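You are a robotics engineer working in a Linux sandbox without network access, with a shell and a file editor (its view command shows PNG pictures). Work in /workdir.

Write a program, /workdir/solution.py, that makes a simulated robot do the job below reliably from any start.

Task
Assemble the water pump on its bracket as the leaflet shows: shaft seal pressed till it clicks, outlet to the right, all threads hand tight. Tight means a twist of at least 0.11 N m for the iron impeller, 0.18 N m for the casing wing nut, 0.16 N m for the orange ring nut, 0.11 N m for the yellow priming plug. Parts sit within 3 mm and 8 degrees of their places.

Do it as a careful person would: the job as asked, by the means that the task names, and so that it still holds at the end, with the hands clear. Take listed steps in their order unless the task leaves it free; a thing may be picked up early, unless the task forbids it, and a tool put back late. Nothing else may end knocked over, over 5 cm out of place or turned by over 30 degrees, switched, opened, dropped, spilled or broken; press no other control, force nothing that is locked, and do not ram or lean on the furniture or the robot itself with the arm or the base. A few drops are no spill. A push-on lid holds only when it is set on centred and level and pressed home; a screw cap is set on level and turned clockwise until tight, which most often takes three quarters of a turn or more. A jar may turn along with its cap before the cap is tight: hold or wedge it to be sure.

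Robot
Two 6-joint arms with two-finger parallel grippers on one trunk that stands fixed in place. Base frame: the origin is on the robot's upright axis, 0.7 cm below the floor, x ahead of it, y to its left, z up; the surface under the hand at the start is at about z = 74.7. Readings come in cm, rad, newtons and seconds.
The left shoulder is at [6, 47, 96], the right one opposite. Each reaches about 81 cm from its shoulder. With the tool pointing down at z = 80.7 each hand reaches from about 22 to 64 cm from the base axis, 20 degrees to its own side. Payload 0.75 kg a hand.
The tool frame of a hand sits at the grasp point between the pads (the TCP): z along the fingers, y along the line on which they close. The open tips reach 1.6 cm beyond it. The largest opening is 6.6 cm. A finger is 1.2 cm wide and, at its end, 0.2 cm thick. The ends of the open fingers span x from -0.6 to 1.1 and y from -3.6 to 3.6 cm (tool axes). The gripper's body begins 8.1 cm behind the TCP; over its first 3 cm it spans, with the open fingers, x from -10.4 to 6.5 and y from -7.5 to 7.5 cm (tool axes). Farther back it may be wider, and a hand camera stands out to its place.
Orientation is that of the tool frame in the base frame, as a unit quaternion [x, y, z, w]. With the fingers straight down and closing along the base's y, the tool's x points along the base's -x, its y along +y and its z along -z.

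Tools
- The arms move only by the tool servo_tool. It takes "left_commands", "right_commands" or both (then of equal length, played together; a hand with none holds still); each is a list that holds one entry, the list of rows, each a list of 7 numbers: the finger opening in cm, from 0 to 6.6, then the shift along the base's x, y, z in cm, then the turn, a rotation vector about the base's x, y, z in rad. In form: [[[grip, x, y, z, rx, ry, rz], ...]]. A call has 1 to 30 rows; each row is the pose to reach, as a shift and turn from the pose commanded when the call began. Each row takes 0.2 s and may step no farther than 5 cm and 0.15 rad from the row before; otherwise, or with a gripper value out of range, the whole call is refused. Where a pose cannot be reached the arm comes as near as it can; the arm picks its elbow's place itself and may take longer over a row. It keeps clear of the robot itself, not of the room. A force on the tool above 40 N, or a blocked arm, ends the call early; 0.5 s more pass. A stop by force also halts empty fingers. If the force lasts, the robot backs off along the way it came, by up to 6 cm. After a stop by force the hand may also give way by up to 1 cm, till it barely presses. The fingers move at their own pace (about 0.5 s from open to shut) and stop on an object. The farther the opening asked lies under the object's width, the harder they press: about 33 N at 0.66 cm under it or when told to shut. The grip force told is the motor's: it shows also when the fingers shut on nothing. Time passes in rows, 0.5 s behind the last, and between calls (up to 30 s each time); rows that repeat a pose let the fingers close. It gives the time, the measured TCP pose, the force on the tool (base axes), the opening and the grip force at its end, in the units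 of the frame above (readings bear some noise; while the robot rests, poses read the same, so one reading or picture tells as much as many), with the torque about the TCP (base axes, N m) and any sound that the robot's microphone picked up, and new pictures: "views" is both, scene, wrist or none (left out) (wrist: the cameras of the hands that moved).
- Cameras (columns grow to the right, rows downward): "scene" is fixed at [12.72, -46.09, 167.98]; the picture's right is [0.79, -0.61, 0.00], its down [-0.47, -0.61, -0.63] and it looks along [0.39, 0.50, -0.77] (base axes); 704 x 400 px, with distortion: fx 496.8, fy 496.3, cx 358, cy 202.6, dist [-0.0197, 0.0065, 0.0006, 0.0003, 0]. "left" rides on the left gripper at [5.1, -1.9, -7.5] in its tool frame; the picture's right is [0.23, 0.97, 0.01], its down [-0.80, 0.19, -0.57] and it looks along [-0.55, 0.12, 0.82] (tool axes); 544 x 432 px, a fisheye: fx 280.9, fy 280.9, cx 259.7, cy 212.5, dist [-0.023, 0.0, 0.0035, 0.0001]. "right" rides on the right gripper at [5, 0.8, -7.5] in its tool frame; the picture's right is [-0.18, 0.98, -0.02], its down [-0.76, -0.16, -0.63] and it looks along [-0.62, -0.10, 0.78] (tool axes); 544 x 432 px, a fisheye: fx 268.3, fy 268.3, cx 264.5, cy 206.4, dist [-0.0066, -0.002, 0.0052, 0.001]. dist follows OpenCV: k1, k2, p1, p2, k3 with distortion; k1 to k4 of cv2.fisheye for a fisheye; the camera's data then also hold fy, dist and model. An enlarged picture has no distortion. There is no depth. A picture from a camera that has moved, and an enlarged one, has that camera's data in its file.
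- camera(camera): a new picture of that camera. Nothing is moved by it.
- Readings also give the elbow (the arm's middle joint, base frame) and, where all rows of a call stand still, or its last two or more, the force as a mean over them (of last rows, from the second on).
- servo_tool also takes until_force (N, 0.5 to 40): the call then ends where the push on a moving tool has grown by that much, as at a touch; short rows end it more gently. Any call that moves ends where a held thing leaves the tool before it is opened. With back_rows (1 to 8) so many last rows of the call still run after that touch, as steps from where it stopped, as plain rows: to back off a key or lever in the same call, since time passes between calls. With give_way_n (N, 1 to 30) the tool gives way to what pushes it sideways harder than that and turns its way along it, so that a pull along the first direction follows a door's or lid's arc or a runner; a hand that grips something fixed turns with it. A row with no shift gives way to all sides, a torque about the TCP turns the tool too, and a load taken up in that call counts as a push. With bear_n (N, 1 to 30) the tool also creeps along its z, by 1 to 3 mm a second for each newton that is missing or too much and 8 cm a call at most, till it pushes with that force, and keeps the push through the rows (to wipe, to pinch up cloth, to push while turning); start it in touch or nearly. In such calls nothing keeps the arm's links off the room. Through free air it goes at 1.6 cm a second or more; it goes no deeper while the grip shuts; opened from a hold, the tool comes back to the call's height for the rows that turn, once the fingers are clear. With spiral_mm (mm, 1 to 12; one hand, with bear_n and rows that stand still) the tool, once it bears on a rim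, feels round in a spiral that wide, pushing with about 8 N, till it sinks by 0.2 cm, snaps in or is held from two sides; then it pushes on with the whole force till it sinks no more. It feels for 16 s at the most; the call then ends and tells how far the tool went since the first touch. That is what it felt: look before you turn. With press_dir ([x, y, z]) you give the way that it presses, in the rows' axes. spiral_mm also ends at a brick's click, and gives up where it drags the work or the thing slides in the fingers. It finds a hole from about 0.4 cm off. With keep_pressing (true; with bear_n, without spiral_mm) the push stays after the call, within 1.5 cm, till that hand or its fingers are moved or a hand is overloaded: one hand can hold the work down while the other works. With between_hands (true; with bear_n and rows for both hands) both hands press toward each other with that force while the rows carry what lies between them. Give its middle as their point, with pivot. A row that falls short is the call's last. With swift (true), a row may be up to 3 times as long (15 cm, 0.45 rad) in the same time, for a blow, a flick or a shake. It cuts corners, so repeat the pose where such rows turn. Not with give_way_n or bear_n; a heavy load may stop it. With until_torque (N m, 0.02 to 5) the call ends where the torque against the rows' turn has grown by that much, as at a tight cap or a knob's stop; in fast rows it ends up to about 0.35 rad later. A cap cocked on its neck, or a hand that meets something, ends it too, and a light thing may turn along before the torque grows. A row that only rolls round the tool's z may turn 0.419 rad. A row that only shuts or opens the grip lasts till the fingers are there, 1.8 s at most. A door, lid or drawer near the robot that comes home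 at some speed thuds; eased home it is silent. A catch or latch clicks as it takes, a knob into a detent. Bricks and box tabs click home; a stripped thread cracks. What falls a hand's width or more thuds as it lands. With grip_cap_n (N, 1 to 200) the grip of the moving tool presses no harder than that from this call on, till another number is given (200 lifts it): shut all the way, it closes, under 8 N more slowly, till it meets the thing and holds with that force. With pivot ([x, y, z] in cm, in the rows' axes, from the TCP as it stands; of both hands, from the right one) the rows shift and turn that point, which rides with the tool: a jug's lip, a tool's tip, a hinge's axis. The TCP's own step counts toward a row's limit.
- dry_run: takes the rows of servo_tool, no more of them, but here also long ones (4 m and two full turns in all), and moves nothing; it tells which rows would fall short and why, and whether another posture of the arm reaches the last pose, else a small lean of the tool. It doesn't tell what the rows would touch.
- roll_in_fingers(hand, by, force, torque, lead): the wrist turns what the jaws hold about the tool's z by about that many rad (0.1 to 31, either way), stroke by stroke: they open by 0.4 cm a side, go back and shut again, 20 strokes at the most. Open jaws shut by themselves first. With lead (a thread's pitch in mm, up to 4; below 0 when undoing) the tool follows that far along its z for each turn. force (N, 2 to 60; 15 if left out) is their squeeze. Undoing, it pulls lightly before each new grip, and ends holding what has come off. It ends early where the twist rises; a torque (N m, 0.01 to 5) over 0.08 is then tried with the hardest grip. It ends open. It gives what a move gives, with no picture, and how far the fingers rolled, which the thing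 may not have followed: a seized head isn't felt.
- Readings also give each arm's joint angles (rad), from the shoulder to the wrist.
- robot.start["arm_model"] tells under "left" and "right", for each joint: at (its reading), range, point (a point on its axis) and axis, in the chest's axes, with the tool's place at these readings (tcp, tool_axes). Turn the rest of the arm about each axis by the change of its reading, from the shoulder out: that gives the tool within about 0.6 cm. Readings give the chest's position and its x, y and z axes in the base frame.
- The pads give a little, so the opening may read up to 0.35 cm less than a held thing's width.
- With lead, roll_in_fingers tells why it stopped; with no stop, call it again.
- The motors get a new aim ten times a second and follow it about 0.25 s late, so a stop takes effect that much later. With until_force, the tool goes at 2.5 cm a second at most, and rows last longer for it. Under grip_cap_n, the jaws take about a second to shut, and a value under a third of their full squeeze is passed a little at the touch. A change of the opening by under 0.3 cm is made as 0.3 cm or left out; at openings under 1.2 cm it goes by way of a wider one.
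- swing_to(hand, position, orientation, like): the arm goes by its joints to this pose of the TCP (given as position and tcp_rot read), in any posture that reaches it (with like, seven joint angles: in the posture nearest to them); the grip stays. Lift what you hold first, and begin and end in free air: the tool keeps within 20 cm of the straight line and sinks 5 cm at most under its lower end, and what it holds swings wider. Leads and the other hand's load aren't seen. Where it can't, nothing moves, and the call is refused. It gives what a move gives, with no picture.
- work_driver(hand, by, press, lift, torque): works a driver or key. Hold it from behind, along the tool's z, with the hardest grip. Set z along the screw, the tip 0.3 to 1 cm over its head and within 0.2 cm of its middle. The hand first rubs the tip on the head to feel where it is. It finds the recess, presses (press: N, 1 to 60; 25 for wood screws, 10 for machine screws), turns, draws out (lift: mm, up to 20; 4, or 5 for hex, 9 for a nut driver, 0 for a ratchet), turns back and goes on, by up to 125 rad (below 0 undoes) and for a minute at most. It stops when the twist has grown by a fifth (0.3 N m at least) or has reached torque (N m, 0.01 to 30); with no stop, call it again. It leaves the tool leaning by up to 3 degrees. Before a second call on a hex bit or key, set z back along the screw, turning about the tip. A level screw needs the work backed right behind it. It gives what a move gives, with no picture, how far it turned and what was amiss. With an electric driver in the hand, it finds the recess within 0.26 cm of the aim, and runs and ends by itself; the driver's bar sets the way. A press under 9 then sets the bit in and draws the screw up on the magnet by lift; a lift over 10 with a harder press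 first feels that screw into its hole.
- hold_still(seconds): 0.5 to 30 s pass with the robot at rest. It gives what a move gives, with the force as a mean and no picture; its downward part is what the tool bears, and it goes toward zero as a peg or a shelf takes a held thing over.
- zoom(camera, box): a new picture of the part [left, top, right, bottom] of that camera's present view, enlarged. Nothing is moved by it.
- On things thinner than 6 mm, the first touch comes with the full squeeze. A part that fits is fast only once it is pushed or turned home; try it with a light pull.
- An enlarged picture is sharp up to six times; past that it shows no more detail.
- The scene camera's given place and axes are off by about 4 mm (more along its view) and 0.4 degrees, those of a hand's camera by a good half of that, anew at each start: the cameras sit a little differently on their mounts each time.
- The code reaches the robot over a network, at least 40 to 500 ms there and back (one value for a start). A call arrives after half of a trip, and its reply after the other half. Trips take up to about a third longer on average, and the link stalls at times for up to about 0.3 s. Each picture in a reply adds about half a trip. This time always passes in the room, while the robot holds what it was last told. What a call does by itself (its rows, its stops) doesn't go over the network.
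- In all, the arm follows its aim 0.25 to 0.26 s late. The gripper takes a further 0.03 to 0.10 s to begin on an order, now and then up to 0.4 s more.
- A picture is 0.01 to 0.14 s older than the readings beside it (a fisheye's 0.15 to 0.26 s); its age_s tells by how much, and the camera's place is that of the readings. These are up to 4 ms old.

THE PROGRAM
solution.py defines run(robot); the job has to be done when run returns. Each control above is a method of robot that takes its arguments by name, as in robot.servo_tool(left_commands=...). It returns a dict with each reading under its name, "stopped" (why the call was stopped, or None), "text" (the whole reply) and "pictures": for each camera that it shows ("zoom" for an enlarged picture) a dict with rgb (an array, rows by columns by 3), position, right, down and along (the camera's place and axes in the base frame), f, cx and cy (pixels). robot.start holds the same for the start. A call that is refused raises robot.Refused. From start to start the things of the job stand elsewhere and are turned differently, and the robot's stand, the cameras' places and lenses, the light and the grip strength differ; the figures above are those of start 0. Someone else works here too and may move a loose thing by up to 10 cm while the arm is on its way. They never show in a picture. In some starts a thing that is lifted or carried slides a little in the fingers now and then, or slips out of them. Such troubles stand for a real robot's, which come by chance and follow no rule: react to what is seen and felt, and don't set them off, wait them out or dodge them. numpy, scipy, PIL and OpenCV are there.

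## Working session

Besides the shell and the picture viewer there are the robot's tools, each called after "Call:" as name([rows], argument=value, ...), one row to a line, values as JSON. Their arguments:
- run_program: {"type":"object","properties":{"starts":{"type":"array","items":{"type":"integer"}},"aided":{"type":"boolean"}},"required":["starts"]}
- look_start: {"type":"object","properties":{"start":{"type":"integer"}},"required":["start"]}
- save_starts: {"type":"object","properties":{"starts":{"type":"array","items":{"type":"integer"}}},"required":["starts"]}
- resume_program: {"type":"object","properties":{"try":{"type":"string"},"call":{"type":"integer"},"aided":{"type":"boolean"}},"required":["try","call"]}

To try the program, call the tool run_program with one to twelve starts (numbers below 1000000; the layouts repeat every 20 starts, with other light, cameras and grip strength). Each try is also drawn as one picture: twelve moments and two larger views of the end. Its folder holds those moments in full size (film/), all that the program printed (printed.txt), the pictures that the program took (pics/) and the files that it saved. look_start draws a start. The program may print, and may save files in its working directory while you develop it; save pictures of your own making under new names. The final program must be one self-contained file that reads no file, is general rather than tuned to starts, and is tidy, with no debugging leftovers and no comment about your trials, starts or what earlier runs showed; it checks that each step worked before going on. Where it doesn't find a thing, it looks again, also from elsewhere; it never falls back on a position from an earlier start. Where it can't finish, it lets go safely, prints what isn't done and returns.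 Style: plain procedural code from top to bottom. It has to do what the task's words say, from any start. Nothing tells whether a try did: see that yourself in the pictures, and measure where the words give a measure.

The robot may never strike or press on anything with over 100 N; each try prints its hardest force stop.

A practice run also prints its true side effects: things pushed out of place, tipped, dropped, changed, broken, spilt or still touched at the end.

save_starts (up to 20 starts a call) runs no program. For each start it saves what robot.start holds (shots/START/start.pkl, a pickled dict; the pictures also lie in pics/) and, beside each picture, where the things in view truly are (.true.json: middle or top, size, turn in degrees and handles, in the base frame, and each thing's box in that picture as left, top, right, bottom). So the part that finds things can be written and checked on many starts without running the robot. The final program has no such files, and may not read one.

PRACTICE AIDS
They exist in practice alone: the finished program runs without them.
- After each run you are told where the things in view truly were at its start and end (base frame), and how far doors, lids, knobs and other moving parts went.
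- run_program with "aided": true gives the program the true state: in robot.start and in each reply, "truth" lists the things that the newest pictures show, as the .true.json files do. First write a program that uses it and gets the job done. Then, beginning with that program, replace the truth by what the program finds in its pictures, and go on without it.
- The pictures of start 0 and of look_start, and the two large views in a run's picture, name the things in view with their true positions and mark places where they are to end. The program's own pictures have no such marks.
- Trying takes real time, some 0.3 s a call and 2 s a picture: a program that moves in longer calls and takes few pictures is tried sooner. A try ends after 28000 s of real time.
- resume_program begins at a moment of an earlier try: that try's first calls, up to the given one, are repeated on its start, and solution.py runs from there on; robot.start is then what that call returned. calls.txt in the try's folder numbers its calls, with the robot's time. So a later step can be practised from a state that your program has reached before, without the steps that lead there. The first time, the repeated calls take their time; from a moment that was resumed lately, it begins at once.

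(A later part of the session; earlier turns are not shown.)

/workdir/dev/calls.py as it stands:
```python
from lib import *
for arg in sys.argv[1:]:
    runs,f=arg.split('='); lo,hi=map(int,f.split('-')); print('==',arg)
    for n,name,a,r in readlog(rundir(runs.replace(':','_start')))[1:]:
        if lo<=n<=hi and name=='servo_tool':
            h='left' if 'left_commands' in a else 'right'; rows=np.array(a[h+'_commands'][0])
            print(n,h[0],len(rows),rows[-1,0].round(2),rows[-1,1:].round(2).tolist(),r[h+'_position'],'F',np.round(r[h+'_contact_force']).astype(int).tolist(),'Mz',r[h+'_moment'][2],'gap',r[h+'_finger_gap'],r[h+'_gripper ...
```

Call:
run_program(starts=[213,217,200,201,202,204,205,207,209,210], aided=true)

```text
start 213: the program ran to its end; ended at 3662 s after 2227 calls; force stops 0; side effects: none; picture: runs/026_start213/film.png
truly, at the start (base frame, cm): brass shim middle [48.3, -25.8, 74.3], turned -87.0 degrees; cream diffuser middle [42.6, 19.3, 75.7], turned -59.0 degrees; red neck ring middle [50.0, 1.4, 73.5]; large casing gasket middle [62.4, -30.1, 75.1], turned -90.0 degrees; blue pump casing middle [66.6, 3.0, 76.6], turned -109.0 degrees; check valve middle [40.7, -45.9, 74.3], turned -66.0 degrees; grey hose tail middle [49.4, 26.2, 75.4], turned -143.0 degrees; green plug washer middle [47.9, -30.1, 74.3], turned -104.0 degrees; shaft seal middle [70.3, -45.4, 73.8], turned 125.0 degrees; iron impeller middle [40.8, 5.5, 74.5], turned 19.0 degrees; casing wing nut middle [47.1, -37.4, 74.9], turned 25.0 degrees; casing wing nut middle [31.9, -20.8, 74.0], turned -28.0 degrees; casing wing nut middle [39.5, -28.5, 74.0], turned -133.0 degrees; orange ring nut middle [75.6, 30.8, 74.3], turned -170.0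 degrees; yellow priming plug middle [42.7, -19.4, 74.3], turned -158.0 degrees; yellow tee spanner middle [51.6, -49.4, 78.7], turned -6.0 degrees
truly, at the end (base frame, cm): large casing gasket middle [55.4, -10.1, 76.6], turned -48.0 degrees; blue pump casing middle [55.2, -11.3, 80.2], turned -96.0 degrees; grey hose tail middle [55.4, -10.0, 86.1], turned 121.0 degrees; green plug washer middle [54.7, -16.3, 81.3], turned -111.0 degrees; casing wing nut middle [50.1, -12.5, 81.9], turned -38.0 degrees; casing wing nut middle [55.9, -4.3, 81.9], turned 42.0 degrees; casing wing nut middle [60.1, -13.4, 81.9], turned -74.0 degrees; orange ring nut middle [55.4, -10.0, 83.6], turned -92.0 degrees; yellow priming plug middle [54.7, -16.4, 81.8], turned -113.0 degrees; rubber intake sleeve middle [38.5, -55.2, 74.5], turned -77.0 degrees; yellow tee spanner middle [51.6, -49.4, 78.7], turned -6.0 degrees; dowel sleeve middle [34.8, -60.0, 74.0], turned -144.0 degrees; dowel sleeve middle [38.1, -65.4, 74.0], turned -52.0 degrees; rubber grommet middle [52.1, 50.7, 75.0], turned -80.0 degrees; rubber grommet middle [51.8, 55.2, 75.0], turned -120.0 degrees; finned cylinder head middle [45.6, -64.9, 74.4], turned -68.0 degrees
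The pump is assembled.
real 5823 cpu 203 pics 356 mem 387

start 217: the program ran to its end; ended at 2966 s after 2029 calls; force stops 2, the hardest at 40 N; side effects: none; picture: runs/026_start217/film.png
truly, at the start (base frame, cm): brass shim middle [46.1, -17.5, 75.6], turned -93.0 degrees; cream diffuser middle [32.9, 5.2, 77.0], turned 131.0 degrees; red neck ring middle [43.0, 42.8, 74.9]; large casing gasket middle [59.4, -23.1, 76.5], turned -96.0 degrees; blue pump casing middle [61.7, 20.6, 77.9], turned 21.0 degrees; check valve middle [60.9, -40.8, 75.7], turned -3.0 degrees; grey hose tail middle [73.1, 31.3, 76.7], turned -5.0 degrees; green plug washer middle [43.6, -21.7, 75.6], turned -95.0 degrees; shaft seal middle [71.9, -40.2, 75.2], turned -166.0 degrees; iron impeller middle [58.3, 36.9, 75.9], turned 167.0 degrees; casing wing nut middle [65.0, -8.5, 75.3], turned -16.0 degrees; casing wing nut middle [36.8, -4.5, 75.3], turned 128.0 degrees; casing wing nut middle [41.1, -7.1, 75.3], turned 70.0 degrees; orange ring nut middle [47.5, 22.0, 75.6], turned 177.0 degrees; yellow priming plug middle [63.0, 0.7, 75.7], turned -115.0 degrees
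truly, at the end (base frame, cm): large casing gasket middle [52.5, -2.8, 77.9], turned -134.0 degrees; blue pump casing middle [52.2, -4.0, 81.3], turned -97.0 degrees; check valve middle [52.4, -2.8, 85.0], turned 92.0 degrees; grey hose tail middle [52.4, -2.8, 87.0], turned -28.0 degrees; green plug washer middle [51.6, -8.8, 82.4], turned -118.0 degrees; casing wing nut middle [47.3, -5.0, 83.0], turned 34.0 degrees; casing wing nut middle [57.0, -6.1, 83.0], turned -139.0 degrees; casing wing nut middle [53.1, 2.9, 83.0], turned -110.0 degrees; orange ring nut middle [52.4, -2.7, 84.6], turned 83.0 degrees; yellow priming plug middle [51.7, -8.9, 82.9], turned -90.0 degrees; yellow tee spanner middle [48.0, -42.0, 79.9], turned -6.0 degrees; dowel sleeve middle [37.2, -50.5, 75.4], turned -100.0 degrees; dowel sleeve middle [35.5, -54.5, 75.4], turned -132.0 degrees; rubber intake sleeve middle [41.4, -46.0, 75.9], turned -134.0 degrees; finned cylinder head middle [45.6, -55.8, 75.8], turned -51.0 degrees; black cylinder barrel middle [55.5, -50.7, 78.1], turned -58.0 degrees
The pump is assembled.
real 5571 cpu 211 pics 325 mem 376

start 200: the program ran to its end; ended at 4340 s after 2181 calls; force stops 1, the hardest at 40 N; side effects: none; picture: runs/026_start200/film.png
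truly, at the start (base frame, cm): brass shim middle [49.9, -13.3, 76.5], turned -85.0 degrees; cream diffuser middle [32.5, 10.5, 77.1], turned -14.0 degrees; red neck ring middle [24.2, 22.1, 75.0]; large casing gasket middle [59.7, -16.6, 76.6], turned -84.0 degrees; blue pump casing middle [57.8, 22.4, 78.0], turned -81.0 degrees; check valve middle [66.8, -36.0, 75.8], turned 68.0 degrees; grey hose tail middle [55.2, 40.3, 76.9], turned -66.0 degrees; green plug washer middle [46.4, -20.4, 75.8], turned -61.0 degrees; shaft seal middle [61.8, -25.5, 76.2], turned 6.0 degrees; iron impeller middle [42.5, 22.3, 76.0], turned -14.0 degrees; casing wing nut middle [36.0, -6.1, 75.4], turned 39.0 degrees; casing wing nut middle [38.0, -1.1, 75.4], turned 82.0 degrees; casing wing nut middle [37.4, -15.1, 75.4], turned 139.0 degrees; orange ring nut middle [39.5, 36.5, 75.7], turned 112.0 degrees; yellow priming plug middle [73.9, -21.5, 75.8], turned -130.0 degrees; dowel sleeve middle [41.2, -54.9, 75.5], turned -58.0 degrees
truly, at the end (base frame, cm): large casing gasket middle [48.5, 1.9, 78.0], turned -94.0 degrees; blue pump casing middle [48.7, 0.7, 81.5], turned -82.0 degrees; grey hose tail middle [48.6, 2.0, 87.3], turned -161.0 degrees; green plug washer middle [49.4, -4.2, 82.6], turned -15.0 degrees; casing wing nut middle [47.7, 7.6, 83.2], turned -57.0 degrees; casing wing nut middle [44.1, -1.5, 83.2], turned 66.0 degrees; casing wing nut middle [53.8, -0.1, 83.2], turned -17.0 degrees; orange ring nut middle [48.5, 2.0, 84.8], turned -129.0 degrees; yellow priming plug middle [49.4, -4.2, 83.1], turned 139.0 degrees; rubber grommet middle [39.0, 59.5, 76.5], turned -108.0 degrees; dowel sleeve middle [41.2, -54.9, 75.5], turned -58.0 degrees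; rubber grommet middle [29.1, 63.6, 76.5], turned -96.0 degrees; rubber intake sleeve middle [45.5, -41.7, 76.1], turned -30.0 degrees; dowel sleeve middle [45.7, -54.3, 75.5], turned -95.0 degrees; rubber grommet middle [30.1, 67.6, 76.5], turned -55.0 degrees; friction spring middle [43.1, 62.0, 76.1], turned -84.0 degrees
The pump is assembled.
real 6939 cpu 238 pics 342 mem 431

start 201: the program ran to its end; ended at 2904 s after 1925 calls; force stops 0; side effects: none; picture: runs/026_start201/film.png
truly, at the start (base frame, cm): brass shim middle [49.8, -7.7, 74.9], turned -104.0 degrees; cream diffuser middle [63.1, 4.4, 76.3], turned 68.0 degrees; red neck ring middle [37.5, 43.7, 74.1]; large casing gasket middle [57.9, -12.2, 75.7], turned -92.0 degrees; blue pump casing middle [40.6, 30.1, 77.2], turned -32.0 degrees; check valve middle [70.8, -23.0, 74.9], turned 115.0 degrees; grey hose tail middle [61.9, 46.5, 76.0], turned -78.0 degrees; green plug washer middle [44.4, -13.3, 74.9], turned -91.0 degrees; shaft seal middle [37.4, -25.1, 74.4], turned 33.0 degrees; iron impeller middle [33.3, 15.8, 75.1], turned 90.0 degrees; casing wing nut middle [31.6, 3.4, 74.6], turned -93.0 degrees; casing wing nut middle [53.9, 1.0, 75.1], turned -48.0 degrees; casing wing nut middle [54.4, -27.1, 74.6], turned -163.0 degrees; orange ring nut middle [64.9, 27.5, 74.9], turned 127.0 degrees; yellow priming plug middle [34.4, -17.1, 74.9], turned -62.0 degrees; yellow tee spanner middle [46.2, -31.2, 79.2], turned -6.0 degrees
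truly, at the end (base frame, cm): brass shim middle [50.4, 8.1, 78.3], turned -5.0 degrees; cream diffuser middle [50.4, 8.1, 79.6], turned 32.0 degrees; red neck ring middle [50.3, 8.2, 80.6]; large casing gasket middle [50.3, 8.2, 77.2], turned -114.0 degrees; blue pump casing middle [50.2, 6.8, 80.7], turned -96.0 degrees; check valve middle [50.4, 8.0, 84.5], turned 156.0 degrees; grey hose tail middle [50.4, 8.1, 86.6], turned -114.0 degrees; green plug washer middle [49.7, 1.8, 81.8], turned -11.0 degrees; iron impeller middle [50.4, 8.1, 79.7], turned -45.0 degrees; casing wing nut middle [45.1, 5.8, 82.4], turned 48.0 degrees; casing wing nut middle [55.0, 4.7, 82.4], turned 157.0 degrees; casing wing nut middle [51.0, 13.9, 82.4], turned 10.0 degrees; orange ring nut middle [50.3, 8.1, 84.1], turned -66.0 degrees; yellow priming plug middle [49.7, 1.8, 82.3], turned 69.0 degrees; dowel sleeve middle [32.0, -44.5, 74.6], turned -64.0 degrees; dowel sleeve middle [38.3, -51.5, 74.6], turned -81.0 degrees
The pump is assembled.
real 5396 cpu 207 pics 300 mem 409

start 202: the program ran to its end; ended at 3396 s after 1868 calls; force stops 0; side effects: none; picture: runs/026_start202/film.png
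truly, at the start (base frame, cm): brass shim middle [49.1, -24.9, 75.4], turned -90.0 degrees; cream diffuser middle [37.1, -5.7, 76.0], turned -147.0 degrees; red neck ring middle [45.8, 14.6, 73.8]; large casing gasket middle [58.7, -28.6, 75.5], turned -96.0 degrees; blue pump casing middle [62.1, 6.1, 76.9], turned -91.0 degrees; check valve middle [34.2, -24.5, 74.6], turned 8.0 degrees; grey hose tail middle [50.2, 4.7, 75.7], turned 58.0 degrees; green plug washer middle [43.5, -27.5, 74.6], turned -59.0 degrees; shaft seal middle [72.3, -39.0, 74.1], turned 171.0 degrees; iron impeller middle [67.4, 19.2, 74.8], turned -81.0 degrees; casing wing nut middle [37.1, 5.8, 74.3], turned -21.0 degrees; casing wing nut middle [29.5, -40.9, 74.3], turned -7.0 degrees; casing wing nut middle [43.7, -15.8, 74.4], turned 75.0 degrees; orange ring nut middle [45.6, 36.9, 74.6], turned 33.0 degrees; yellow priming plug middle [63.8, -18.3, 74.6], turned 150.0 degrees; yellow tee spanner middle [47.4, -47.7, 78.7], turned -6.0 degrees
truly, at the end (base frame, cm): brass shim middle [51.3, -8.4, 78.0], turned -79.0 degrees; cream diffuser middle [51.2, -8.4, 79.3], turned -124.0 degrees; red neck ring middle [51.2, -8.2, 80.3]; large casing gasket middle [51.2, -8.4, 76.9], turned 17.0 degrees; blue pump casing middle [51.1, -9.7, 80.4], turned -96.0 degrees; check valve middle [51.2, -8.4, 84.2], turned 124.0 degrees; grey hose tail middle [51.2, -8.3, 86.2], turned 38.0 degrees; green plug washer middle [50.6, -14.7, 81.5], turned -165.0 degrees; shaft seal middle [51.2, -8.4, 77.4], turned -164.0 degrees; iron impeller middle [51.2, -8.4, 79.5], turned -87.0 degrees; casing wing nut middle [51.8, -2.7, 82.1], turned 130.0 degrees; casing wing nut middle [55.9, -11.7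, 82.1], turned 90.0 degrees; casing wing nut middle [46.0, -10.8, 82.1], turned -50.0 degrees; orange ring nut middle [51.2, -8.4, 83.8], turned 90.0 degrees; yellow priming plug middle [50.6, -14.7, 82.0], turned 142.0 degrees; yellow tee spanner middle [47.4, -47.7, 78.7], turned -6.0 degrees
The pump is assembled.
real 5510 cpu 205 pics 306 mem 420

start 204: the program ran to its end; ended at 3654 s after 2315 calls; force stops 16, the hardest at 45 N; side effects: wp nut2 was turned back after it was tightened; picture: runs/026_start204/film.png
truly, at the start (base frame, cm): brass shim middle [45.4, -22.2, 74.6], turned -91.0 degrees; cream diffuser middle [38.5, 9.4, 76.1], turned 92.0 degrees; red neck ring middle [29.5, 33.2, 73.8]; large casing gasket middle [59.0, -24.9, 75.5], turned -88.0 degrees; blue pump casing middle [60.7, 12.1, 77.0], turned -91.0 degrees; check valve middle [64.0, -12.0, 74.6], turned 92.0 degrees; grey hose tail middle [29.8, 15.8, 75.8], turned -16.0 degrees; green plug washer middle [44.7, -29.7, 74.6], turned -103.0 degrees; shaft seal middle [62.6, -41.1, 74.1], turned -105.0 degrees; iron impeller middle [70.9, 34.8, 74.8], turned 4.0 degrees; casing wing nut middle [56.6, -37.0, 74.3], turned 128.0 degrees; casing wing nut middle [38.9, -5.3, 74.3], turned -138.0 degrees; casing wing nut middle [29.1, -39.2, 74.3], turned -23.0 degrees; orange ring nut middle [46.2, 28.6, 74.6], turned 178.0 degrees; yellow priming plug middle [43.9, -9.0, 75.2], turned -19.0 degrees; yellow tee spanner middle [50.8, -44.7, 79.0], turned 0.0 degrees
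truly, at the end (base frame, cm): brass shim middle [51.0, -5.2, 78.2], turned -32.0 degrees; cream diffuser middle [51.0, -5.2, 79.4], turned 92.0 degrees; large casing gasket middle [50.9, -5.1, 77.0], turned -133.0 degrees; blue pump casing middle [51.0, -6.5, 80.6], turned -91.0 degrees; check valve middle [51.0, -5.1, 84.5], turned 108.0 degrees; grey hose tail middle [51.0, -5.2, 86.7], turned -38.0 degrees; green plug washer middle [50.9, -11.8, 81.7], turned -91.0 degrees; shaft seal middle [51.0, -5.2, 77.5], turned 29.0 degrees; iron impeller middle [51.0, -5.2, 79.6], turned 8.0 degrees; casing wing nut middle [45.8, -8.1, 82.4], turned -105.0 degrees; casing wing nut middle [56.1, -8.2, 82.4], turned 26.0 degrees; casing wing nut middle [51.0, 0.7, 82.8], turned -10.0 degrees; orange ring nut middle [51.0, -5.2, 84.1], turned -54.0 degrees; yellow priming plug middle [50.9, -11.7, 82.3], turned 108.0 degrees; yellow tee spanner middle [50.8, -44.7, 79.0], turned 0.0 degrees; rubber intake sleeve middle [37.1, -55.7, 74.8], turned -112.0 degrees
skipped wing nut 1
The pump is assembled.
real 5810 cpu 260 pics 331 mem 381

start 205: the program ran to its end; ended at 2664 s after 1702 calls; force stops 1, the hardest at 46 N; side effects: none; picture: runs/026_start205/film.png
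truly, at the start (base frame, cm): brass shim middle [51.7, -24.3, 74.2], turned -88.0 degrees; cream diffuser middle [33.6, 28.3, 75.6], turned 178.0 degrees; red neck ring middle [63.8, -12.7, 73.5]; large casing gasket middle [60.0, -26.7, 75.1], turned -84.0 degrees; blue pump casing middle [45.9, 5.1, 76.5], turned -42.0 degrees; check valve middle [37.2, -11.4, 74.3], turned -145.0 degrees; grey hose tail middle [43.9, 20.4, 75.3], turned 86.0 degrees; green plug washer middle [48.5, -33.9, 74.2], turned -98.0 degrees; shaft seal middle [68.7, -41.8, 73.8], turned -81.0 degrees; iron impeller middle [60.8, 27.9, 74.5], turned -176.0 degrees; casing wing nut middle [29.8, -13.1, 73.9], turned -50.0 degrees; casing wing nut middle [68.9, -29.7, 73.9], turned 66.0 degrees; casing wing nut middle [46.2, -26.0, 74.9], turned 15.0 degrees; orange ring nut middle [36.9, -3.5, 74.2], turned 85.0 degrees; yellow priming plug middle [58.8, -17.0, 74.3], turned 77.0 degrees; yellow tee spanner middle [52.9, -47.6, 78.4], turned 6.0 degrees
truly, at the end (base frame, cm): large casing gasket middle [48.8, -8.3, 76.5], turned -153.0 degrees; blue pump casing middle [48.9, -9.5, 79.9], turned -84.0 degrees; check valve middle [48.8, -8.3, 83.6], turned -51.0 degrees; grey hose tail middle [48.7, -8.3, 85.6], turned 0.0 degrees; green plug washer middle [49.3, -14.4, 80.9], turned -47.0 degrees; casing wing nut middle [35.6, 13.1, 73.7], turned 138.0 degrees; casing wing nut middle [53.9, -10.5, 81.5], turned -149.0 degrees; casing wing nut middle [44.3, -11.6, 81.6], turned 21.0 degrees; orange ring nut middle [48.8, -8.3, 83.2], turned -104.0 degrees; yellow priming plug middle [49.4, -14.4, 81.4], turned -95.0 degrees; rubber grommet middle [34.8, 49.3, 74.9], turned -115.0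 degrees; rubber grommet middle [33.9, 57.2, 74.9], turned -97.0 degrees; rubber intake sleeve middle [40.8, -52.3, 74.5], turned -116.0 degrees; friction spring middle [42.2, 51.7, 74.5], turned -105.0 degrees; yellow tee spanner middle [52.9, -47.6, 78.4], turned 6.0 degrees; starter shim middle [43.0, 56.8, 75.0], turned -84.0 degrees
skipped wing nut 1
The pump is assembled.
real 4459 cpu 289 pics 283 mem 387

start 207: the program ran to its end; ended at 3989 s after 2361 calls; force stops 4, the hardest at 50 N; side effects: none; picture: runs/026_start207/film.png
truly, at the start (base frame, cm): brass shim middle [41.5, -14.4, 74.4], turned -95.0 degrees; cream diffuser middle [43.5, 19.5, 75.7], turned 90.0 degrees; red neck ring middle [52.0, 33.5, 73.6]; large casing gasket middle [54.4, -21.2, 75.2], turned -99.0 degrees; blue pump casing middle [57.0, 14.5, 76.6], turned -87.0 degrees; check valve middle [26.0, -9.0, 74.4], turned -6.0 degrees; grey hose tail middle [36.5, 33.0, 75.5], turned -32.0 degrees; green plug washer middle [44.4, -25.8, 74.4], turned -90.0 degrees; shaft seal middle [55.6, -36.9, 73.9], turned 159.0 degrees; iron impeller middle [59.8, 27.4, 74.6], turned -135.0 degrees; casing wing nut middle [36.4, -7.3, 74.1], turned -103.0 degrees; casing wing nut middle [31.0, -27.2, 74.1], turned 109.0 degrees; casing wing nut middle [31.8, 0.2, 74.1], turned 139.0 degrees; orange ring nut middle [27.7, 8.1, 74.4], turned -166.0 degrees; yellow priming plug middle [42.2, -4.6, 75.0], turned -175.0 degrees; yellow tee spanner middle [42.3, -39.6, 78.5], turned -9.0 degrees
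truly, at the end (base frame, cm): cream diffuser middle [48.2, -0.5, 78.9], turned -9.0 degrees; red neck ring middle [48.1, -0.5, 79.9]; large casing gasket middle [48.2, -0.6, 76.6], turned -43.0 degrees; blue pump casing middle [48.0, -1.8, 80.0], turned -99.0 degrees; check valve middle [48.2, -0.5, 83.7], turned -123.0 degrees; grey hose tail middle [48.2, -0.5, 85.6], turned 19.0 degrees; green plug washer middle [47.3, -6.6, 81.0], turned -80.0 degrees; iron impeller middle [48.2, -0.5, 79.1], turned -116.0 degrees; casing wing nut middle [52.6, -4.0, 81.7], turned -113.0 degrees; casing wing nut middle [43.1, -2.6, 81.7], turned -129.0 degrees; casing wing nut middle [49.1, 5.0, 81.7], turned 105.0 degrees; orange ring nut middle [48.2, -0.6, 83.3], turned 173.0 degrees; yellow priming plug middle [47.3, -6.6, 81.5], turned -51.0 degrees; yellow tee spanner middle [42.3, -39.6, 78.5], turned -9.0 degrees; dowel sleeve middle [31.1, -45.7, 74.1], turned -139.0 degrees; rubber intake sleeve middle [27.2, -40.1, 74.7], turned -132.0 degrees
The pump is assembled.
real 6877 cpu 298 pics 378 mem 365

start 209: the program ran to its end; ended at 3119 s after 1881 calls; force stops 2, the hardest at 40 N; side effects: none; picture: runs/026_start209/film.png
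truly, at the start (base frame, cm): brass shim middle [43.5, -20.6, 75.5], turned -92.0 degrees; cream diffuser middle [62.1, -8.6, 76.9], turned -178.0 degrees; red neck ring middle [50.0, -15.0, 74.7]; large casing gasket middle [55.6, -25.0, 76.3], turned -102.0 degrees; blue pump casing middle [65.0, 15.5, 77.7], turned -99.0 degrees; check valve middle [33.4, 1.2, 75.5], turned 122.0 degrees; grey hose tail middle [70.5, 31.6, 76.6], turned -30.0 degrees; green plug washer middle [47.2, -27.7, 75.5], turned -114.0 degrees; shaft seal middle [68.1, -33.7, 75.0], turned -151.0 degrees; iron impeller middle [50.1, 27.7, 75.7], turned 131.0 degrees; casing wing nut middle [48.1, 3.2, 75.7], turned 166.0 degrees; casing wing nut middle [40.4, -16.8, 76.1], turned -137.0 degrees; casing wing nut middle [39.1, -35.4, 75.2], turned 13.0 degrees; orange ring nut middle [30.6, 17.3, 75.5], turned 32.0 degrees; yellow priming plug middle [40.4, -25.9, 76.4], turned -45.0 degrees; yellow tee spanner middle [44.9, -43.2, 79.7], turned -9.0 degrees
truly, at the end (base frame, cm): large casing gasket middle [50.7, -4.1, 77.7], turned -68.0 degrees; blue pump casing middle [50.5, -5.3, 81.1], turned -99.0 degrees; check valve middle [50.7, -4.2, 84.8], turned 160.0 degrees; grey hose tail middle [50.8, -4.1, 86.8], turned -98.0 degrees; green plug washer middle [49.8, -10.3, 82.2], turned -111.0 degrees; casing wing nut middle [33.0, -9.4, 75.0], turned 57.0 degrees; casing wing nut middle [55.1, -7.7, 82.8], turned 95.0 degrees; casing wing nut middle [45.5, -6.2, 82.8], turned -37.0 degrees; orange ring nut middle [50.7, -4.2, 84.4], turned -4.0 degrees; yellow priming plug middle [49.8, -10.2, 82.7], turned -103.0 degrees; yellow tee spanner middle [44.9, -43.2, 79.7], turned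 -9.0 degrees; rubber intake sleeve middle [32.9, -50.2, 75.7], turned -48.0 degrees; dowel sleeve middle [29.3, -53.8, 75.2], turned -146.0 degrees; finned cylinder head middle [41.5, -56.7, 75.7], turned -90.0 degrees; dowel sleeve middle [35.1, -62.9, 75.2], turned -146.0 degrees; black cylinder barrel middle [52.2, -55.6, 77.9], turned -115.0 degrees
skipped wing nut 1
The pump is assembled.
real 5155 cpu 217 pics 318 mem 402

start 210: the program ran to its end; ended at 3702 s after 2398 calls; force stops 0; side effects: none; picture: runs/026_start210/film.png
truly, at the start (base frame, cm): brass shim middle [47.3, -22.2, 74.6], turned -110.0 degrees; cream diffuser middle [36.8, 6.5, 76.0], turned 136.0 degrees; red neck ring middle [34.6, 40.6, 73.8]; large casing gasket middle [59.3, -25.4, 75.4], turned -95.0 degrees; blue pump casing middle [57.3, 9.4, 76.8], turned -118.0 degrees; check valve middle [59.9, -43.8, 74.6], turned -44.0 degrees; grey hose tail middle [56.1, 42.0, 75.7], turned 59.0 degrees; green plug washer middle [46.2, -26.4, 74.6], turned -107.0 degrees; shaft seal middle [75.1, -38.0, 74.1], turned -33.0 degrees; iron impeller middle [31.4, 21.4, 74.8], turned 78.0 degrees; casing wing nut middle [64.8, -12.8, 74.3], turned -68.0 degrees; casing wing nut middle [41.0, -14.4, 74.3], turned -125.0 degrees; casing wing nut middle [36.2, -14.6, 74.3], turned 65.0 degrees; orange ring nut middle [49.9, 34.0, 74.6], turned -35.0 degrees; yellow priming plug middle [55.8, -14.4, 74.6], turned 3.0 degrees; yellow tee spanner middle [51.4, -45.3, 78.9], turned -1.0 degrees
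truly, at the end (base frame, cm): large casing gasket middle [52.0, -5.8, 76.9], turned -50.0 degrees; blue pump casing middle [52.0, -7.1, 80.3], turned -91.0 degrees; check valve middle [52.1, -5.9, 83.9], turned 105.0 degrees; grey hose tail middle [52.0, -5.9, 86.0], turned 88.0 degrees; green plug washer middle [52.0, -12.0, 81.3], turned -63.0 degrees; casing wing nut middle [52.1, -0.2, 81.9], turned 82.0 degrees; casing wing nut middle [56.9, -8.7, 81.9], turned 155.0 degrees; casing wing nut middle [47.2, -8.5, 81.9], turned -96.0 degrees; orange ring nut middle [52.1, -5.8, 83.6], turned 85.0 degrees; yellow priming plug middle [51.9, -12.0, 81.8], turned -127.0 degrees; rubber intake sleeve middle [35.9, -53.1, 74.9], turned -122.0 degrees; yellow tee spanner middle [51.4, -45.3, 78.9], turned -1.0 degrees; dowel sleeve middle [39.0, -56.3, 74.3], turned -113.0 degrees; finned cylinder head middle [46.7, -55.1, 74.8], turned -92.0 degrees; dowel sleeve middle [43.4, -65.1, 74.3], turned -67.0 degrees; black cylinder barrel middle [56.7, -57.3, 76.7], turned -107.0 degrees
The pump is assembled.
real 7228 cpu 281 pics 362 mem 369
```

```bash
cd /workdir/dev && ./lg '026:*' 'SETBACK|Error|REGRIP|!!.*(limit|reach|block)' '' 110
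```

```text
== 026_start200
912 REGRIP failed .00 2.74 [.37 -.09 1.16]
916 SETBACK the wing nut 2 is not on its thread
974 SETBACK the fingers have missed the wing nut 2
1167 !! (left hand): F 40 N 
1726 SETBACK the plug is not where it was
1883 REGRIP failed .36 2.13 [.67 1.38 -1.5 ]
== 026_start201
1301 SETBACK the washer does not come up
1359 SETBACK the washer is not seen in the fingers
1627 SETBACK the plug is not on its thread
== 026_start202
193 SETBACK the seal is not where it was
== 026_start204
283 SETBACK the seal does not sit in its place
375 SETBACK the seal has not clicked
376 !! (right hand): F 40 N 
479 SETBACK the seal has not clicked
480 !! (right hand): F 40 N 
1085 !! left hand (row 2: joint 2 at its end (1 is at the shoulder); short by .3 cm
1108 !! (left hand): F 40 N 
1108 SETBACK the left arm has not got to its goal: (left hand): F 40 N 
1110 !! (left hand): F 40 N 
1111 SETBACK the left arm has not got to its goal: (left hand): F 40 N 
1112 !! (left hand): F 40 N 
1112 SETBACK the left arm has not got to its goal: (left hand): F 40 N 
1113 !! (left hand): F 40 N 
1113 SETBACK the left arm has not got to its goal: (left hand): F 40 N 
1114 !! (left hand): F 40 N 
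1114 SETBACK the left arm has not got to its goal: (left hand): F 40 N 
1114 SETBACK SKIPPED wing nut 1
1115 !! (left hand): F 40 N 
1168 !! right hand (row 2: the arm would meet the other arm; short by .0 cm and .0
1174 REGRIP failed 2.63 1.23 [-.24 2.45 9.05]
1177 !! right hand (row 1: the arm would meet the other arm; short by 1.5 cm and .0
1183 REGRIP failed 2.63 1.23 [.34 2.6 9.38]
1186 !! right hand (row 1: the arm would meet the other arm; short by 1.5 cm and .0
1192 REGRIP failed 2.57 1.23 [.02 2.98 11.49]
1195 !! right hand (row 1: the arm would meet the other arm; short by 1.6 cm and .0
1201 REGRIP failed 2.63 1.23 [-2.08 2.7 7.38]
1204 !! right hand (row 1: the arm would meet the other arm; short by 1.8 cm and .0
1270 REGRIP failed 2.84 1.23 [.11 2.04 5.31]
1273 !! right hand (row 1: the arm would meet the other arm; short by 1.7 cm and .0
1279 REGRIP failed 2.84 1.23 [1.48 1.47 3.57]
1282 !! right hand (row 1: the arm would meet the other arm; short by 1.8 cm and .0
1288 REGRIP failed 2.75 1.23 [.55 2.48 6.89]
1291 !! right hand (row 1: the arm would meet the other arm; short by .4 cm and .0
1297 REGRIP failed 2.83 1.74 [-2.85 2.16 -3.5 ]
1326 !! right hand (row 1: the arm would meet the other arm; short by .8 cm and .0
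1332 REGRIP failed 2.84 1.23 [-.18 1.87 5.1 ]
1335 !! right hand (row 1: the arm would meet the other arm; short by 1.8 cm and .0
1341 REGRIP failed 2.84 1.23 [-.93 2.42 5.09]
1344 !! right hand (row 1: the arm would meet the other arm; short by 1.6 cm and .0
1350 REGRIP failed 2.84 1.74 [.6 2.55 7.23]
1353 !! right hand (row 1: the arm would meet the other arm; short by 1.6 cm and .0
1359 REGRIP failed 2.84 1.23 [.04 2.16 5.17]
1362 !! right hand (row 1: the arm would meet the other arm; short by 1.7 cm and .0
1378 REGRIP failed 2.84 1.23 [-1.18 2.13 4.98]
1381 !! right hand (row 1: the arm would meet the other arm; short by .5 cm and .0
1387 REGRIP failed 2.84 1.23 [-.34 1.91 4.85]
1390 !! right hand (row 1: the arm would meet the other arm; short by 1.6 cm and .0
1396 REGRIP failed 2.84 1.23 [-1.18 2.13 4.84]
1399 !! right hand (row 1: the arm would meet the other arm; short by 1.7 cm and .0
1405 REGRIP failed 2.84 1.23 [-.24 1.92 4.99]
1408 !! right hand (row 1: the arm would meet the other arm; short by 1.7 cm and .0
1414 REGRIP failed 2.84 1.23 [-.79 2.11 5.08]
1417 !! right hand (row 1: the arm would meet the other arm; short by 1.7 cm and .0
1423 REGRIP failed 2.83 1.23 [-.54 2.28 5.52]
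1426 !! right hand (row 1: the arm would meet the other arm; short by 2.0 cm and .0
1432 REGRIP failed 2.83 1.23 [-2.97 2.79 4.44]
1435 !! right hand (row 1: the arm would meet the other arm; short by 1.6 cm and .0
1441 REGRIP failed 2.84 1.23 [-2.29 2.4 2.79]
1444 !! right hand (row 1: the arm would meet the other arm; short by 1.7 cm and .0
1450 REGRIP failed 2.84 1.23 [-3.61 3.01 2.65]
1453 !! right hand (row 1: the arm would meet the other arm; short by 1.2 cm and .0
1459 REGRIP failed 2.75 1.23 [-3.62 3.45 4.91]
1462 !! right hand (row 1: the arm would meet the other arm; short by 1.7 cm and .0
1468 REGRIP failed 2.75 1.23 [-2.64 3.31 4.91]
1471 !! right hand (row 1: the arm would meet the other arm; short by 1.1 cm and .0
1477 REGRIP failed 2.75 1.23 [-3.34 3.43 4.96]
1480 !! right hand (row 1: the arm would meet the other arm; short by 1.6 cm and .0
1486 REGRIP failed 2.72 1.23 [-2.64 3.01 6.2 ]
1489 !! right hand (row 1: the arm would meet the other arm; short by 1.3 cm and .0
1495 REGRIP failed 2.72 1.23 [-1.64 3.43 6.73]
1498 !! right hand (row 1: the arm would meet the other arm; short by 1.7 cm and .0
1504 REGRIP failed 2.81 1.74 [-3.11 2.89 5.3 ]
1654 !! (left hand): F 40 N 
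1991 REGRIP failed 2.09 .51 [.49 .97 2.1 ]
== 026_start205
739 SETBACK the wing nut 1 is not on its thread
841 SETBACK the fingers have missed the wing nut 1
884 SETBACK the fingers have missed the wing nut 1
934 SETBACK the fingers have missed the wing nut 1
934 SETBACK SKIPPED wing nut 1
1043 REGRIP failed .18 2.69 [.08 1.46 -5.01]
1055 !! (right hand): F 46 N 
1061 REGRIP failed .26 1.15 [-3.47 -16.92 11.7 ]
1138 !! right hand (row 1: the arm can't take that pose from this posture; short by 
1450 SETBACK the plug is not on its thread
== 026_start207
638 !! left hand (row 3: joint 6 at its end (1 is at the shoulder); short by .4 cm
642 SETBACK the neck ring is not seen in the fingers
1206 !! (left hand): F 40 N 
1288 REGRIP failed .23 2.68 [-9.79 -5.48 -.92]
1424 REGRIP failed .16 2.68 [-.53 -8.41 -7.09]
1621 REGRIP failed .16 1.15 [.45 -2.4 -5.8 ]
1741 !! (right hand): F 50 N 
1744 REGRIP failed .00 1.15 [-16.54 33.81 11.86]
1754 REGRIP failed .16 1.15 [-.31 -1.44 -7.26]
1796 SETBACK the washer is not where it was
2049 REGRIP failed 1.93 .48 [1.79 -.46 .64]
2071 REGRIP failed 1.93 .48 [.67 .52 1.66]
2342 !! (right hand): F 40 N 
== 026_start209
849 SETBACK the wing nut 1 has turned in the fingers
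900 SETBACK the fingers have missed the wing nut 1
948 SETBACK the fingers have missed the wing nut 1
1004 SETBACK the fingers have missed the wing nut 1
1004 SETBACK SKIPPED wing nut 1
1244 !! (right hand): F 40 N 
1257 SETBACK the wing nut 3 is not where it was
== 026_start210
247 SETBACK the shim is not where it was
915 SETBACK the wing nut is not seen in the fingers
1399 !! right hand (row 1: the arm can't take that pose from this posture; short by 
1934 SETBACK the washer has shifted
2094 REGRIP failed 1.98 .48 [.45 .3 2.74]
== 026_start213
531 SETBACK the diffuser is not where it was
1743 SETBACK the fingers have missed the plug
1811 SETBACK the washer has shifted
== 026_start217
1133 REGRIP failed .16 2.71 [.06 2.83 -7.29]
1216 !! (right hand): F 40 N 
1286 SETBACK the wing nut 3 has turned in the fingers
1464 SETBACK the plug is not where it was
1494 SETBACK the fingers have missed the plug
1755 REGRIP failed 1.98 .48 [1.07 .43 1.93]
```

```bash
cd /workdir/dev && ./lg '026:204' '.' 1060-1116 170; python3 calls.py 026:204=1083-1117; ./lg '026:204' 'press|SEATED|SETB|plan|down|inspect seal' 200-560 130
```

```text
== 026_start204
1061 twist left 85 lean 29 err [-.2 -.1 .1 .1 -2.1 3. ] Fz 5.70 Mz .21 gap 2.74 1.03
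1063 TORQUE -.12 -.00 height .42 tilt 3 yaw -69 ([51.0, .7, 82.8], 104.0, 0)
1071 twist right 65 lean 29 err [0 0 .1 .3 .1 1.5] Fz 1.80 Mz .10 gap 1.06 1.06
1073 TORQUE -.01 -.00 height .41 tilt 0 yaw -152 ([51.0, .7, 82.8], 28.0, 0)
1082 twist left 110 lean 34 err [.4 1.3 .4 .7 -1.6 -.1] Fz -1.20 Mz .18 gap 1.17 1.17
1084 TORQUE .06 -.00 height .37 tilt 0 yaw 99 ([51.0, .7, 82.7], -81.0, 0)
1085 !! left hand (row 2: joint 2 at its end (1 is at the shoulder); short by .3 cm
1094 twist left 110 lean 34 err [-.1 -.3 .1 .9 1.8 3.7] Fz .20 Mz .17 gap 1.22 1.01
1096 TORQUE .04 -.00 height .37 tilt 0 yaw -82 ([51.0, .7, 82.7], -81.0, 0)
1097 !! left hand (row 14: joint 2 at its end (1 is at the shoulder); short by 2.4 
1105 !! (left hand): the held thing left the tool
1105 twist left 110 lean 34 err [1.7 -.4 104.8 8.5 -12.9 61.8] Fz 3.00 Mz -.11 gap 1.19 .00
1107 TORQUE -.12 -.00 height .42 tilt 0 yaw -11 ([51.0, .7, 82.8], -10.0, 0)
1108 !! (left hand): F 40 N 
1108 SETBACK the left arm has not got to its goal: (left hand): F 40 N 
1110 !! (left hand): F 40 N 
1111 SETBACK the left arm has not got to its goal: (left hand): F 40 N 
1111 STATE wing nut 1 find_again
1112 !! (left hand): F 40 N 
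1112 SETBACK the left arm has not got to its goal: (left hand): F 40 N 
1112 STATE wing nut 1 find_again
1113 !! (left hand): F 40 N 
1113 SETBACK the left arm has not got to its goal: (left hand): F 40 N 
1113 STATE wing nut 1 find_again
1114 !! (left hand): F 40 N 
1114 SETBACK the left arm has not got to its goal: (left hand): F 40 N 
1114 SETBACK SKIPPED wing nut 1
1114 STATE wing nut 2 mount
1114 plan wing nut 2 .00 ('right', True, ([23., 23.]), (1.2)) 1.77 
1115 !! (left hand): F 40 N 
== 026:204=1083-1117
1083 l 2 3.92 [0.0, 0.0, 0.0, 0.0, 0.0, 0.0] [51.68, 1.43, 84.44] F [-16, 10, 2] Mz 0.17 gap 3.87 0.0
1085 l 19 3.92 [-0.24, -0.29, 1.91, 0.04, 0.06, 1.96] [51.79, 1.44, 84.85] F [-11, 7, 2] Mz 0.14 gap 3.87 0.0
1086 l 1 3.92 [-0.01, -0.04, 0.03, 0.01, 0.01, 0.02] [51.77, 1.7, 84.23] F [6, -4, -2] Mz -0.17 gap 3.87 0.0
1087 l 1 3.92 [-0.01, -0.04, 0.05, 0.01, 0.01, 0.02] [51.39, 1.59, 83.38] F [12, -7, -3] Mz -0.13 gap 3.87 0.0
1088 l 1 3.92 [0.01, -0.04, 0.08, 0.01, 0.01, 0.02] [51.46, 1.6, 83.23] F [8, -6, -4] Mz -0.07 gap 3.87 0.1
1089 l 1 3.92 [0.0, -0.05, 0.09, 0.01, 0.01, 0.02] [51.44, 1.7, 83.05] F [18, -11, -5] Mz -0.17 gap 3.87 0.0
1090 l 1 3.92 [0.01, -0.01, 0.04, 0.01, 0.01, 0.02] [51.45, 1.29, 84.01] F [-5, 3, -3] Mz 0.18 gap 3.87 0.0
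1091 l 1 3.92 [0.02, 0.01, 0.01, 0.01, 0.01, 0.02] [51.38, 1.19, 84.32] F [-6, 5, -2] Mz 0.13 gap 3.87 0.0
1092 l 2 0.0 [0.0, 0.0, 0.0, 0.0, 0.0, 0.0] [51.75, 1.43, 84.33] F [11, -8, 0] Mz -0.06 gap 1.22 32.8
1093 l 30 0.0 [0.11, 0.43, -0.43, -0.01, -0.15, 0.45] [51.36, 1.82, 84.34] F [-15, 12, 2] Mz 0.08 gap 1.01 32.8
1094 l 6 0.0 [0.05, -0.05, 0.42, -0.03, -0.02, -0.64] [51.62, 1.72, 84.75] F [-20, 12, 0] Mz 0.17 gap 1.01 32.6
1095 l 2 3.92 [0.0, 0.0, 0.0, 0.0, 0.0, 0.0] [51.6, 1.68, 84.65] F [10, -8, 1] Mz -0.19 gap 3.91 0.1
1097 l 20 3.92 [-0.23, -0.26, 1.79, 0.04, 0.06, 1.93] [51.43, 1.52, 84.72] F [-4, 4, 2] Mz -0.08 gap 3.91 0.0
1098 l 1 3.92 [-0.05, -0.06, -0.02, -0.0, -0.0, 0.03] [51.27, 1.59, 83.4] F [5, -5, -5] Mz 0.01 gap 3.91 0.0
1099 l 1 3.92 [-0.04, -0.07, 0.03, -0.0, -0.0, 0.03] [51.24, 1.46, 83.75] F [0, 2, -3] Mz -0.08 gap 3.91 0.0
1100 l 1 3.92 [-0.01, -0.02, 0.01, -0.0, -0.0, 0.03] [51.13, 1.58, 83.2] F [4, -3, -5] Mz -0.02 gap 3.91 0.0
1101 l 1 3.92 [0.02, -0.01, 0.04, -0.0, -0.01, 0.03] [51.21, 1.52, 83.58] F [5, -5, -4] Mz 0.01 gap 3.91 0.1
1102 l 1 3.92 [0.01, -0.01, 0.02, -0.0, -0.01, 0.03] [51.54, 1.26, 85.35] F [-4, 5, 1] Mz -0.09 gap 3.91 0.1
1103 l 1 3.92 [-0.0, 0.01, -0.08, -0.0, -0.0, 0.03] [51.31, 1.47, 83.51] F [7, -6, -4] Mz 0.03 gap 3.91 0.0
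1104 l 2 0.0 [0.0, 0.0, 0.0, 0.0, 0.0, 0.0] [51.1, 1.44, 83.27] F [10, -10, 0] Mz 0.01 gap 1.19 33.6
1105 l 26 0.0 [0.44, 0.15, 0.76, -0.39, -0.11, -1.44] [52.41, 0.5, 89.68] F [2, -2, 3] Mz -0.11 gap 0.0 24.9
1106 l 2 3.92 [0.0, 0.0, 0.0, 0.0, 0.0, 0.0] [52.37, 0.54, 88.63] F [0, -1, -2] Mz -0.12 gap 3.91 0.0
1108 l 5 3.92 [-0.96, 1.14, -3.51, -0.03, 0.08, -0.07] [51.91, 0.96, 91.4] F [2, -2, 2] Mz 0.02 gap 3.91 0.1
1109 l 2 4.91 [0.0, 0.0, 0.0, 0.0, 0.0, 0.0] [51.83, 0.87, 91.41] F [0, 0, 0] Mz 0.14 gap 4.9 0.0
1110 l 9 4.91 [-1.23, 1.26, 7.0, -0.04, -0.03, -0.0] [51.35, 1.49, 94.01] F [9, -13, 7] Mz 0.13 gap 4.9 0.1
1111 l 10 6.6 [-1.72, 4.37, -2.48, -0.04, 0.09, -0.79] [51.1, 2.02, 93.86] F [3, -2, 2] Mz 0.06 gap 6.61 0.0
1112 l 16 6.6 [2.23, 8.21, -7.08, -0.21, -0.07, -1.51] [50.39, 2.39, 94.53] F [8, -11, 4] Mz 0.09 gap 6.61 0.1
1113 l 16 6.6 [2.94, 7.84, -7.75, -0.27, -0.07, -1.44] [50.1, 3.09, 95.12] F [13, -16, 10] Mz 0.07 gap 6.61 0.1
1114 l 15 6.6 [3.23, 7.14, -8.34, -0.32, -0.08, -1.38] [49.8, 3.57, 95.32] F [-4, 2, -3] Mz 0.05 gap 6.61 0.2
1115 l 16 6.6 [-20.27, 43.1, 6.76, -0.13, 0.24, 0.27] [49.06, 5.11, 96.35] F [7, -10, 8] Mz 0.05 gap 6.61 0.1
1116 r 18 2.23 [8.28, 42.87, -23.63, 0.1, -0.29, 0.41] [38.34, -4.76, 78.51] F [-5, -6, 3] Mz -0.04 gap 2.27 0.1
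== 026_start204
201 plan seal .00 ('right', True, ([17., 17.]), (2.5)) .56 
245 down [-.4 -.3 -20.8] [7.2, 7.9, 9.7] ([51.0, -5.1, 79.8], -1.0, 1)
278 down [.2 .1 1. ] [-10.2, -8.4, 7.9] ([51.0, -5.2, 77.6], .0, 4)
280 press 20 snap [50.81, -4.73, 78.77] [.7, 1.8, 9.7]
283 SEATED seal [-2.6 -8.2 0 .8 .6 -.6] ([51.0, -5.2, 77.5], .0, 0)
283 SETBACK the seal does not sit in its place
288 inspect seal [51.08 -5.21 3.4 ] tilt 1.04 .10
288 plan seal .00 ('right', True, ([16., 17.]), (2.5)) 1.37 
325 down [-.2 -.3 -19.7] [1.0, 1.4, 11.6] ([51.0, -5.1, 79.7], 14.0, 8)
350 down [.6 .7 1.4] [-8.8, -9.6, 4.0] ([50.9, -5.2, 77.6], 14.0, 1)
352 press 20 [50.59, -4.75, 78.82] [2.2, 2.4, 4.1]
355 press 20 [50.56, -4.73, 78.83] [4.3, 4.9, 3.5]
358 press 23 [50.6, -4.78, 78.84] [2.8, 2.3, 3.9]
361 press 23 [50.52, -4.75, 78.84] [.1, .6, 3.6]
364 press 26 [50.62, -4.75, 78.82] [7.5, 6.8, 2.0]
367 press 26 [50.57, -4.74, 78.84] [-1.5, -1.9, 3.1]
370 press 29 [50.54, -4.73, 78.84] [-1.1, -1.8, 2.1]
373 press 32 [50.61, -4.75, 78.83] [5.5, 4.8, 2.9]
375 SETBACK the seal has not clicked
381 inspect seal [51.02 -5.25 3.51] tilt 1.26 .10
381 plan seal .00 ('right', True, ([22., 23.]), (2.5)) 2.04 
431 down [-.8 0 -21.4] [4.6, 5.3, 10.3] ([51.0, -5.2, 79.9], -47.0, 1)
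454 down [.1 -.1 .1] [-8.3, -7.8, 3.6] ([50.9, -5.2, 77.8], -47.0, 2)
456 press 20 [50.57, -4.68, 78.87] [-.9, -2.2, 6.1]
459 press 20 [50.59, -4.7, 78.86] [-1.6, -.5, 5.1]
462 press 23 [50.57, -4.69, 78.87] [.9, 1.3, 3.5]
465 press 23 [50.57, -4.65, 78.85] [4.1, 4.0, 5.2]
468 press 26 [50.55, -4.68, 78.88] [.6, -.9, 4.2]
471 press 26 [50.57, -4.69, 78.87] [8.0, 5.7, 4.8]
474 press 29 [50.54, -4.7, 78.85] [-.2, -1.0, 5.5]
477 press 32 [50.55, -4.72, 78.87] [.4, -.1, 4.3]
479 SETBACK the seal has not clicked
485 inspect seal [51.06 -5.22 3.47] tilt 1.31 .12
485 plan seal .00 ('right', True, ([22., 23.]), (2.5)) 2.63 
530 down [.5 .5 .9] [-11.3, -8.6, 2.9] ([50.9, -5.2, 77.7], 29.0, 1)
532 press 20 snap [50.85, -5.64, 78.31] [-1.1, -.5, 5.3]
535 SEATED seal [.1 -1.1 0 .1 .1 -.8] ([51.0, -5.2, 77.5], 29.0, 0)
535 plan shim .00 ('right', True, ([17., 17.]), (2.3)) 1.05 
```

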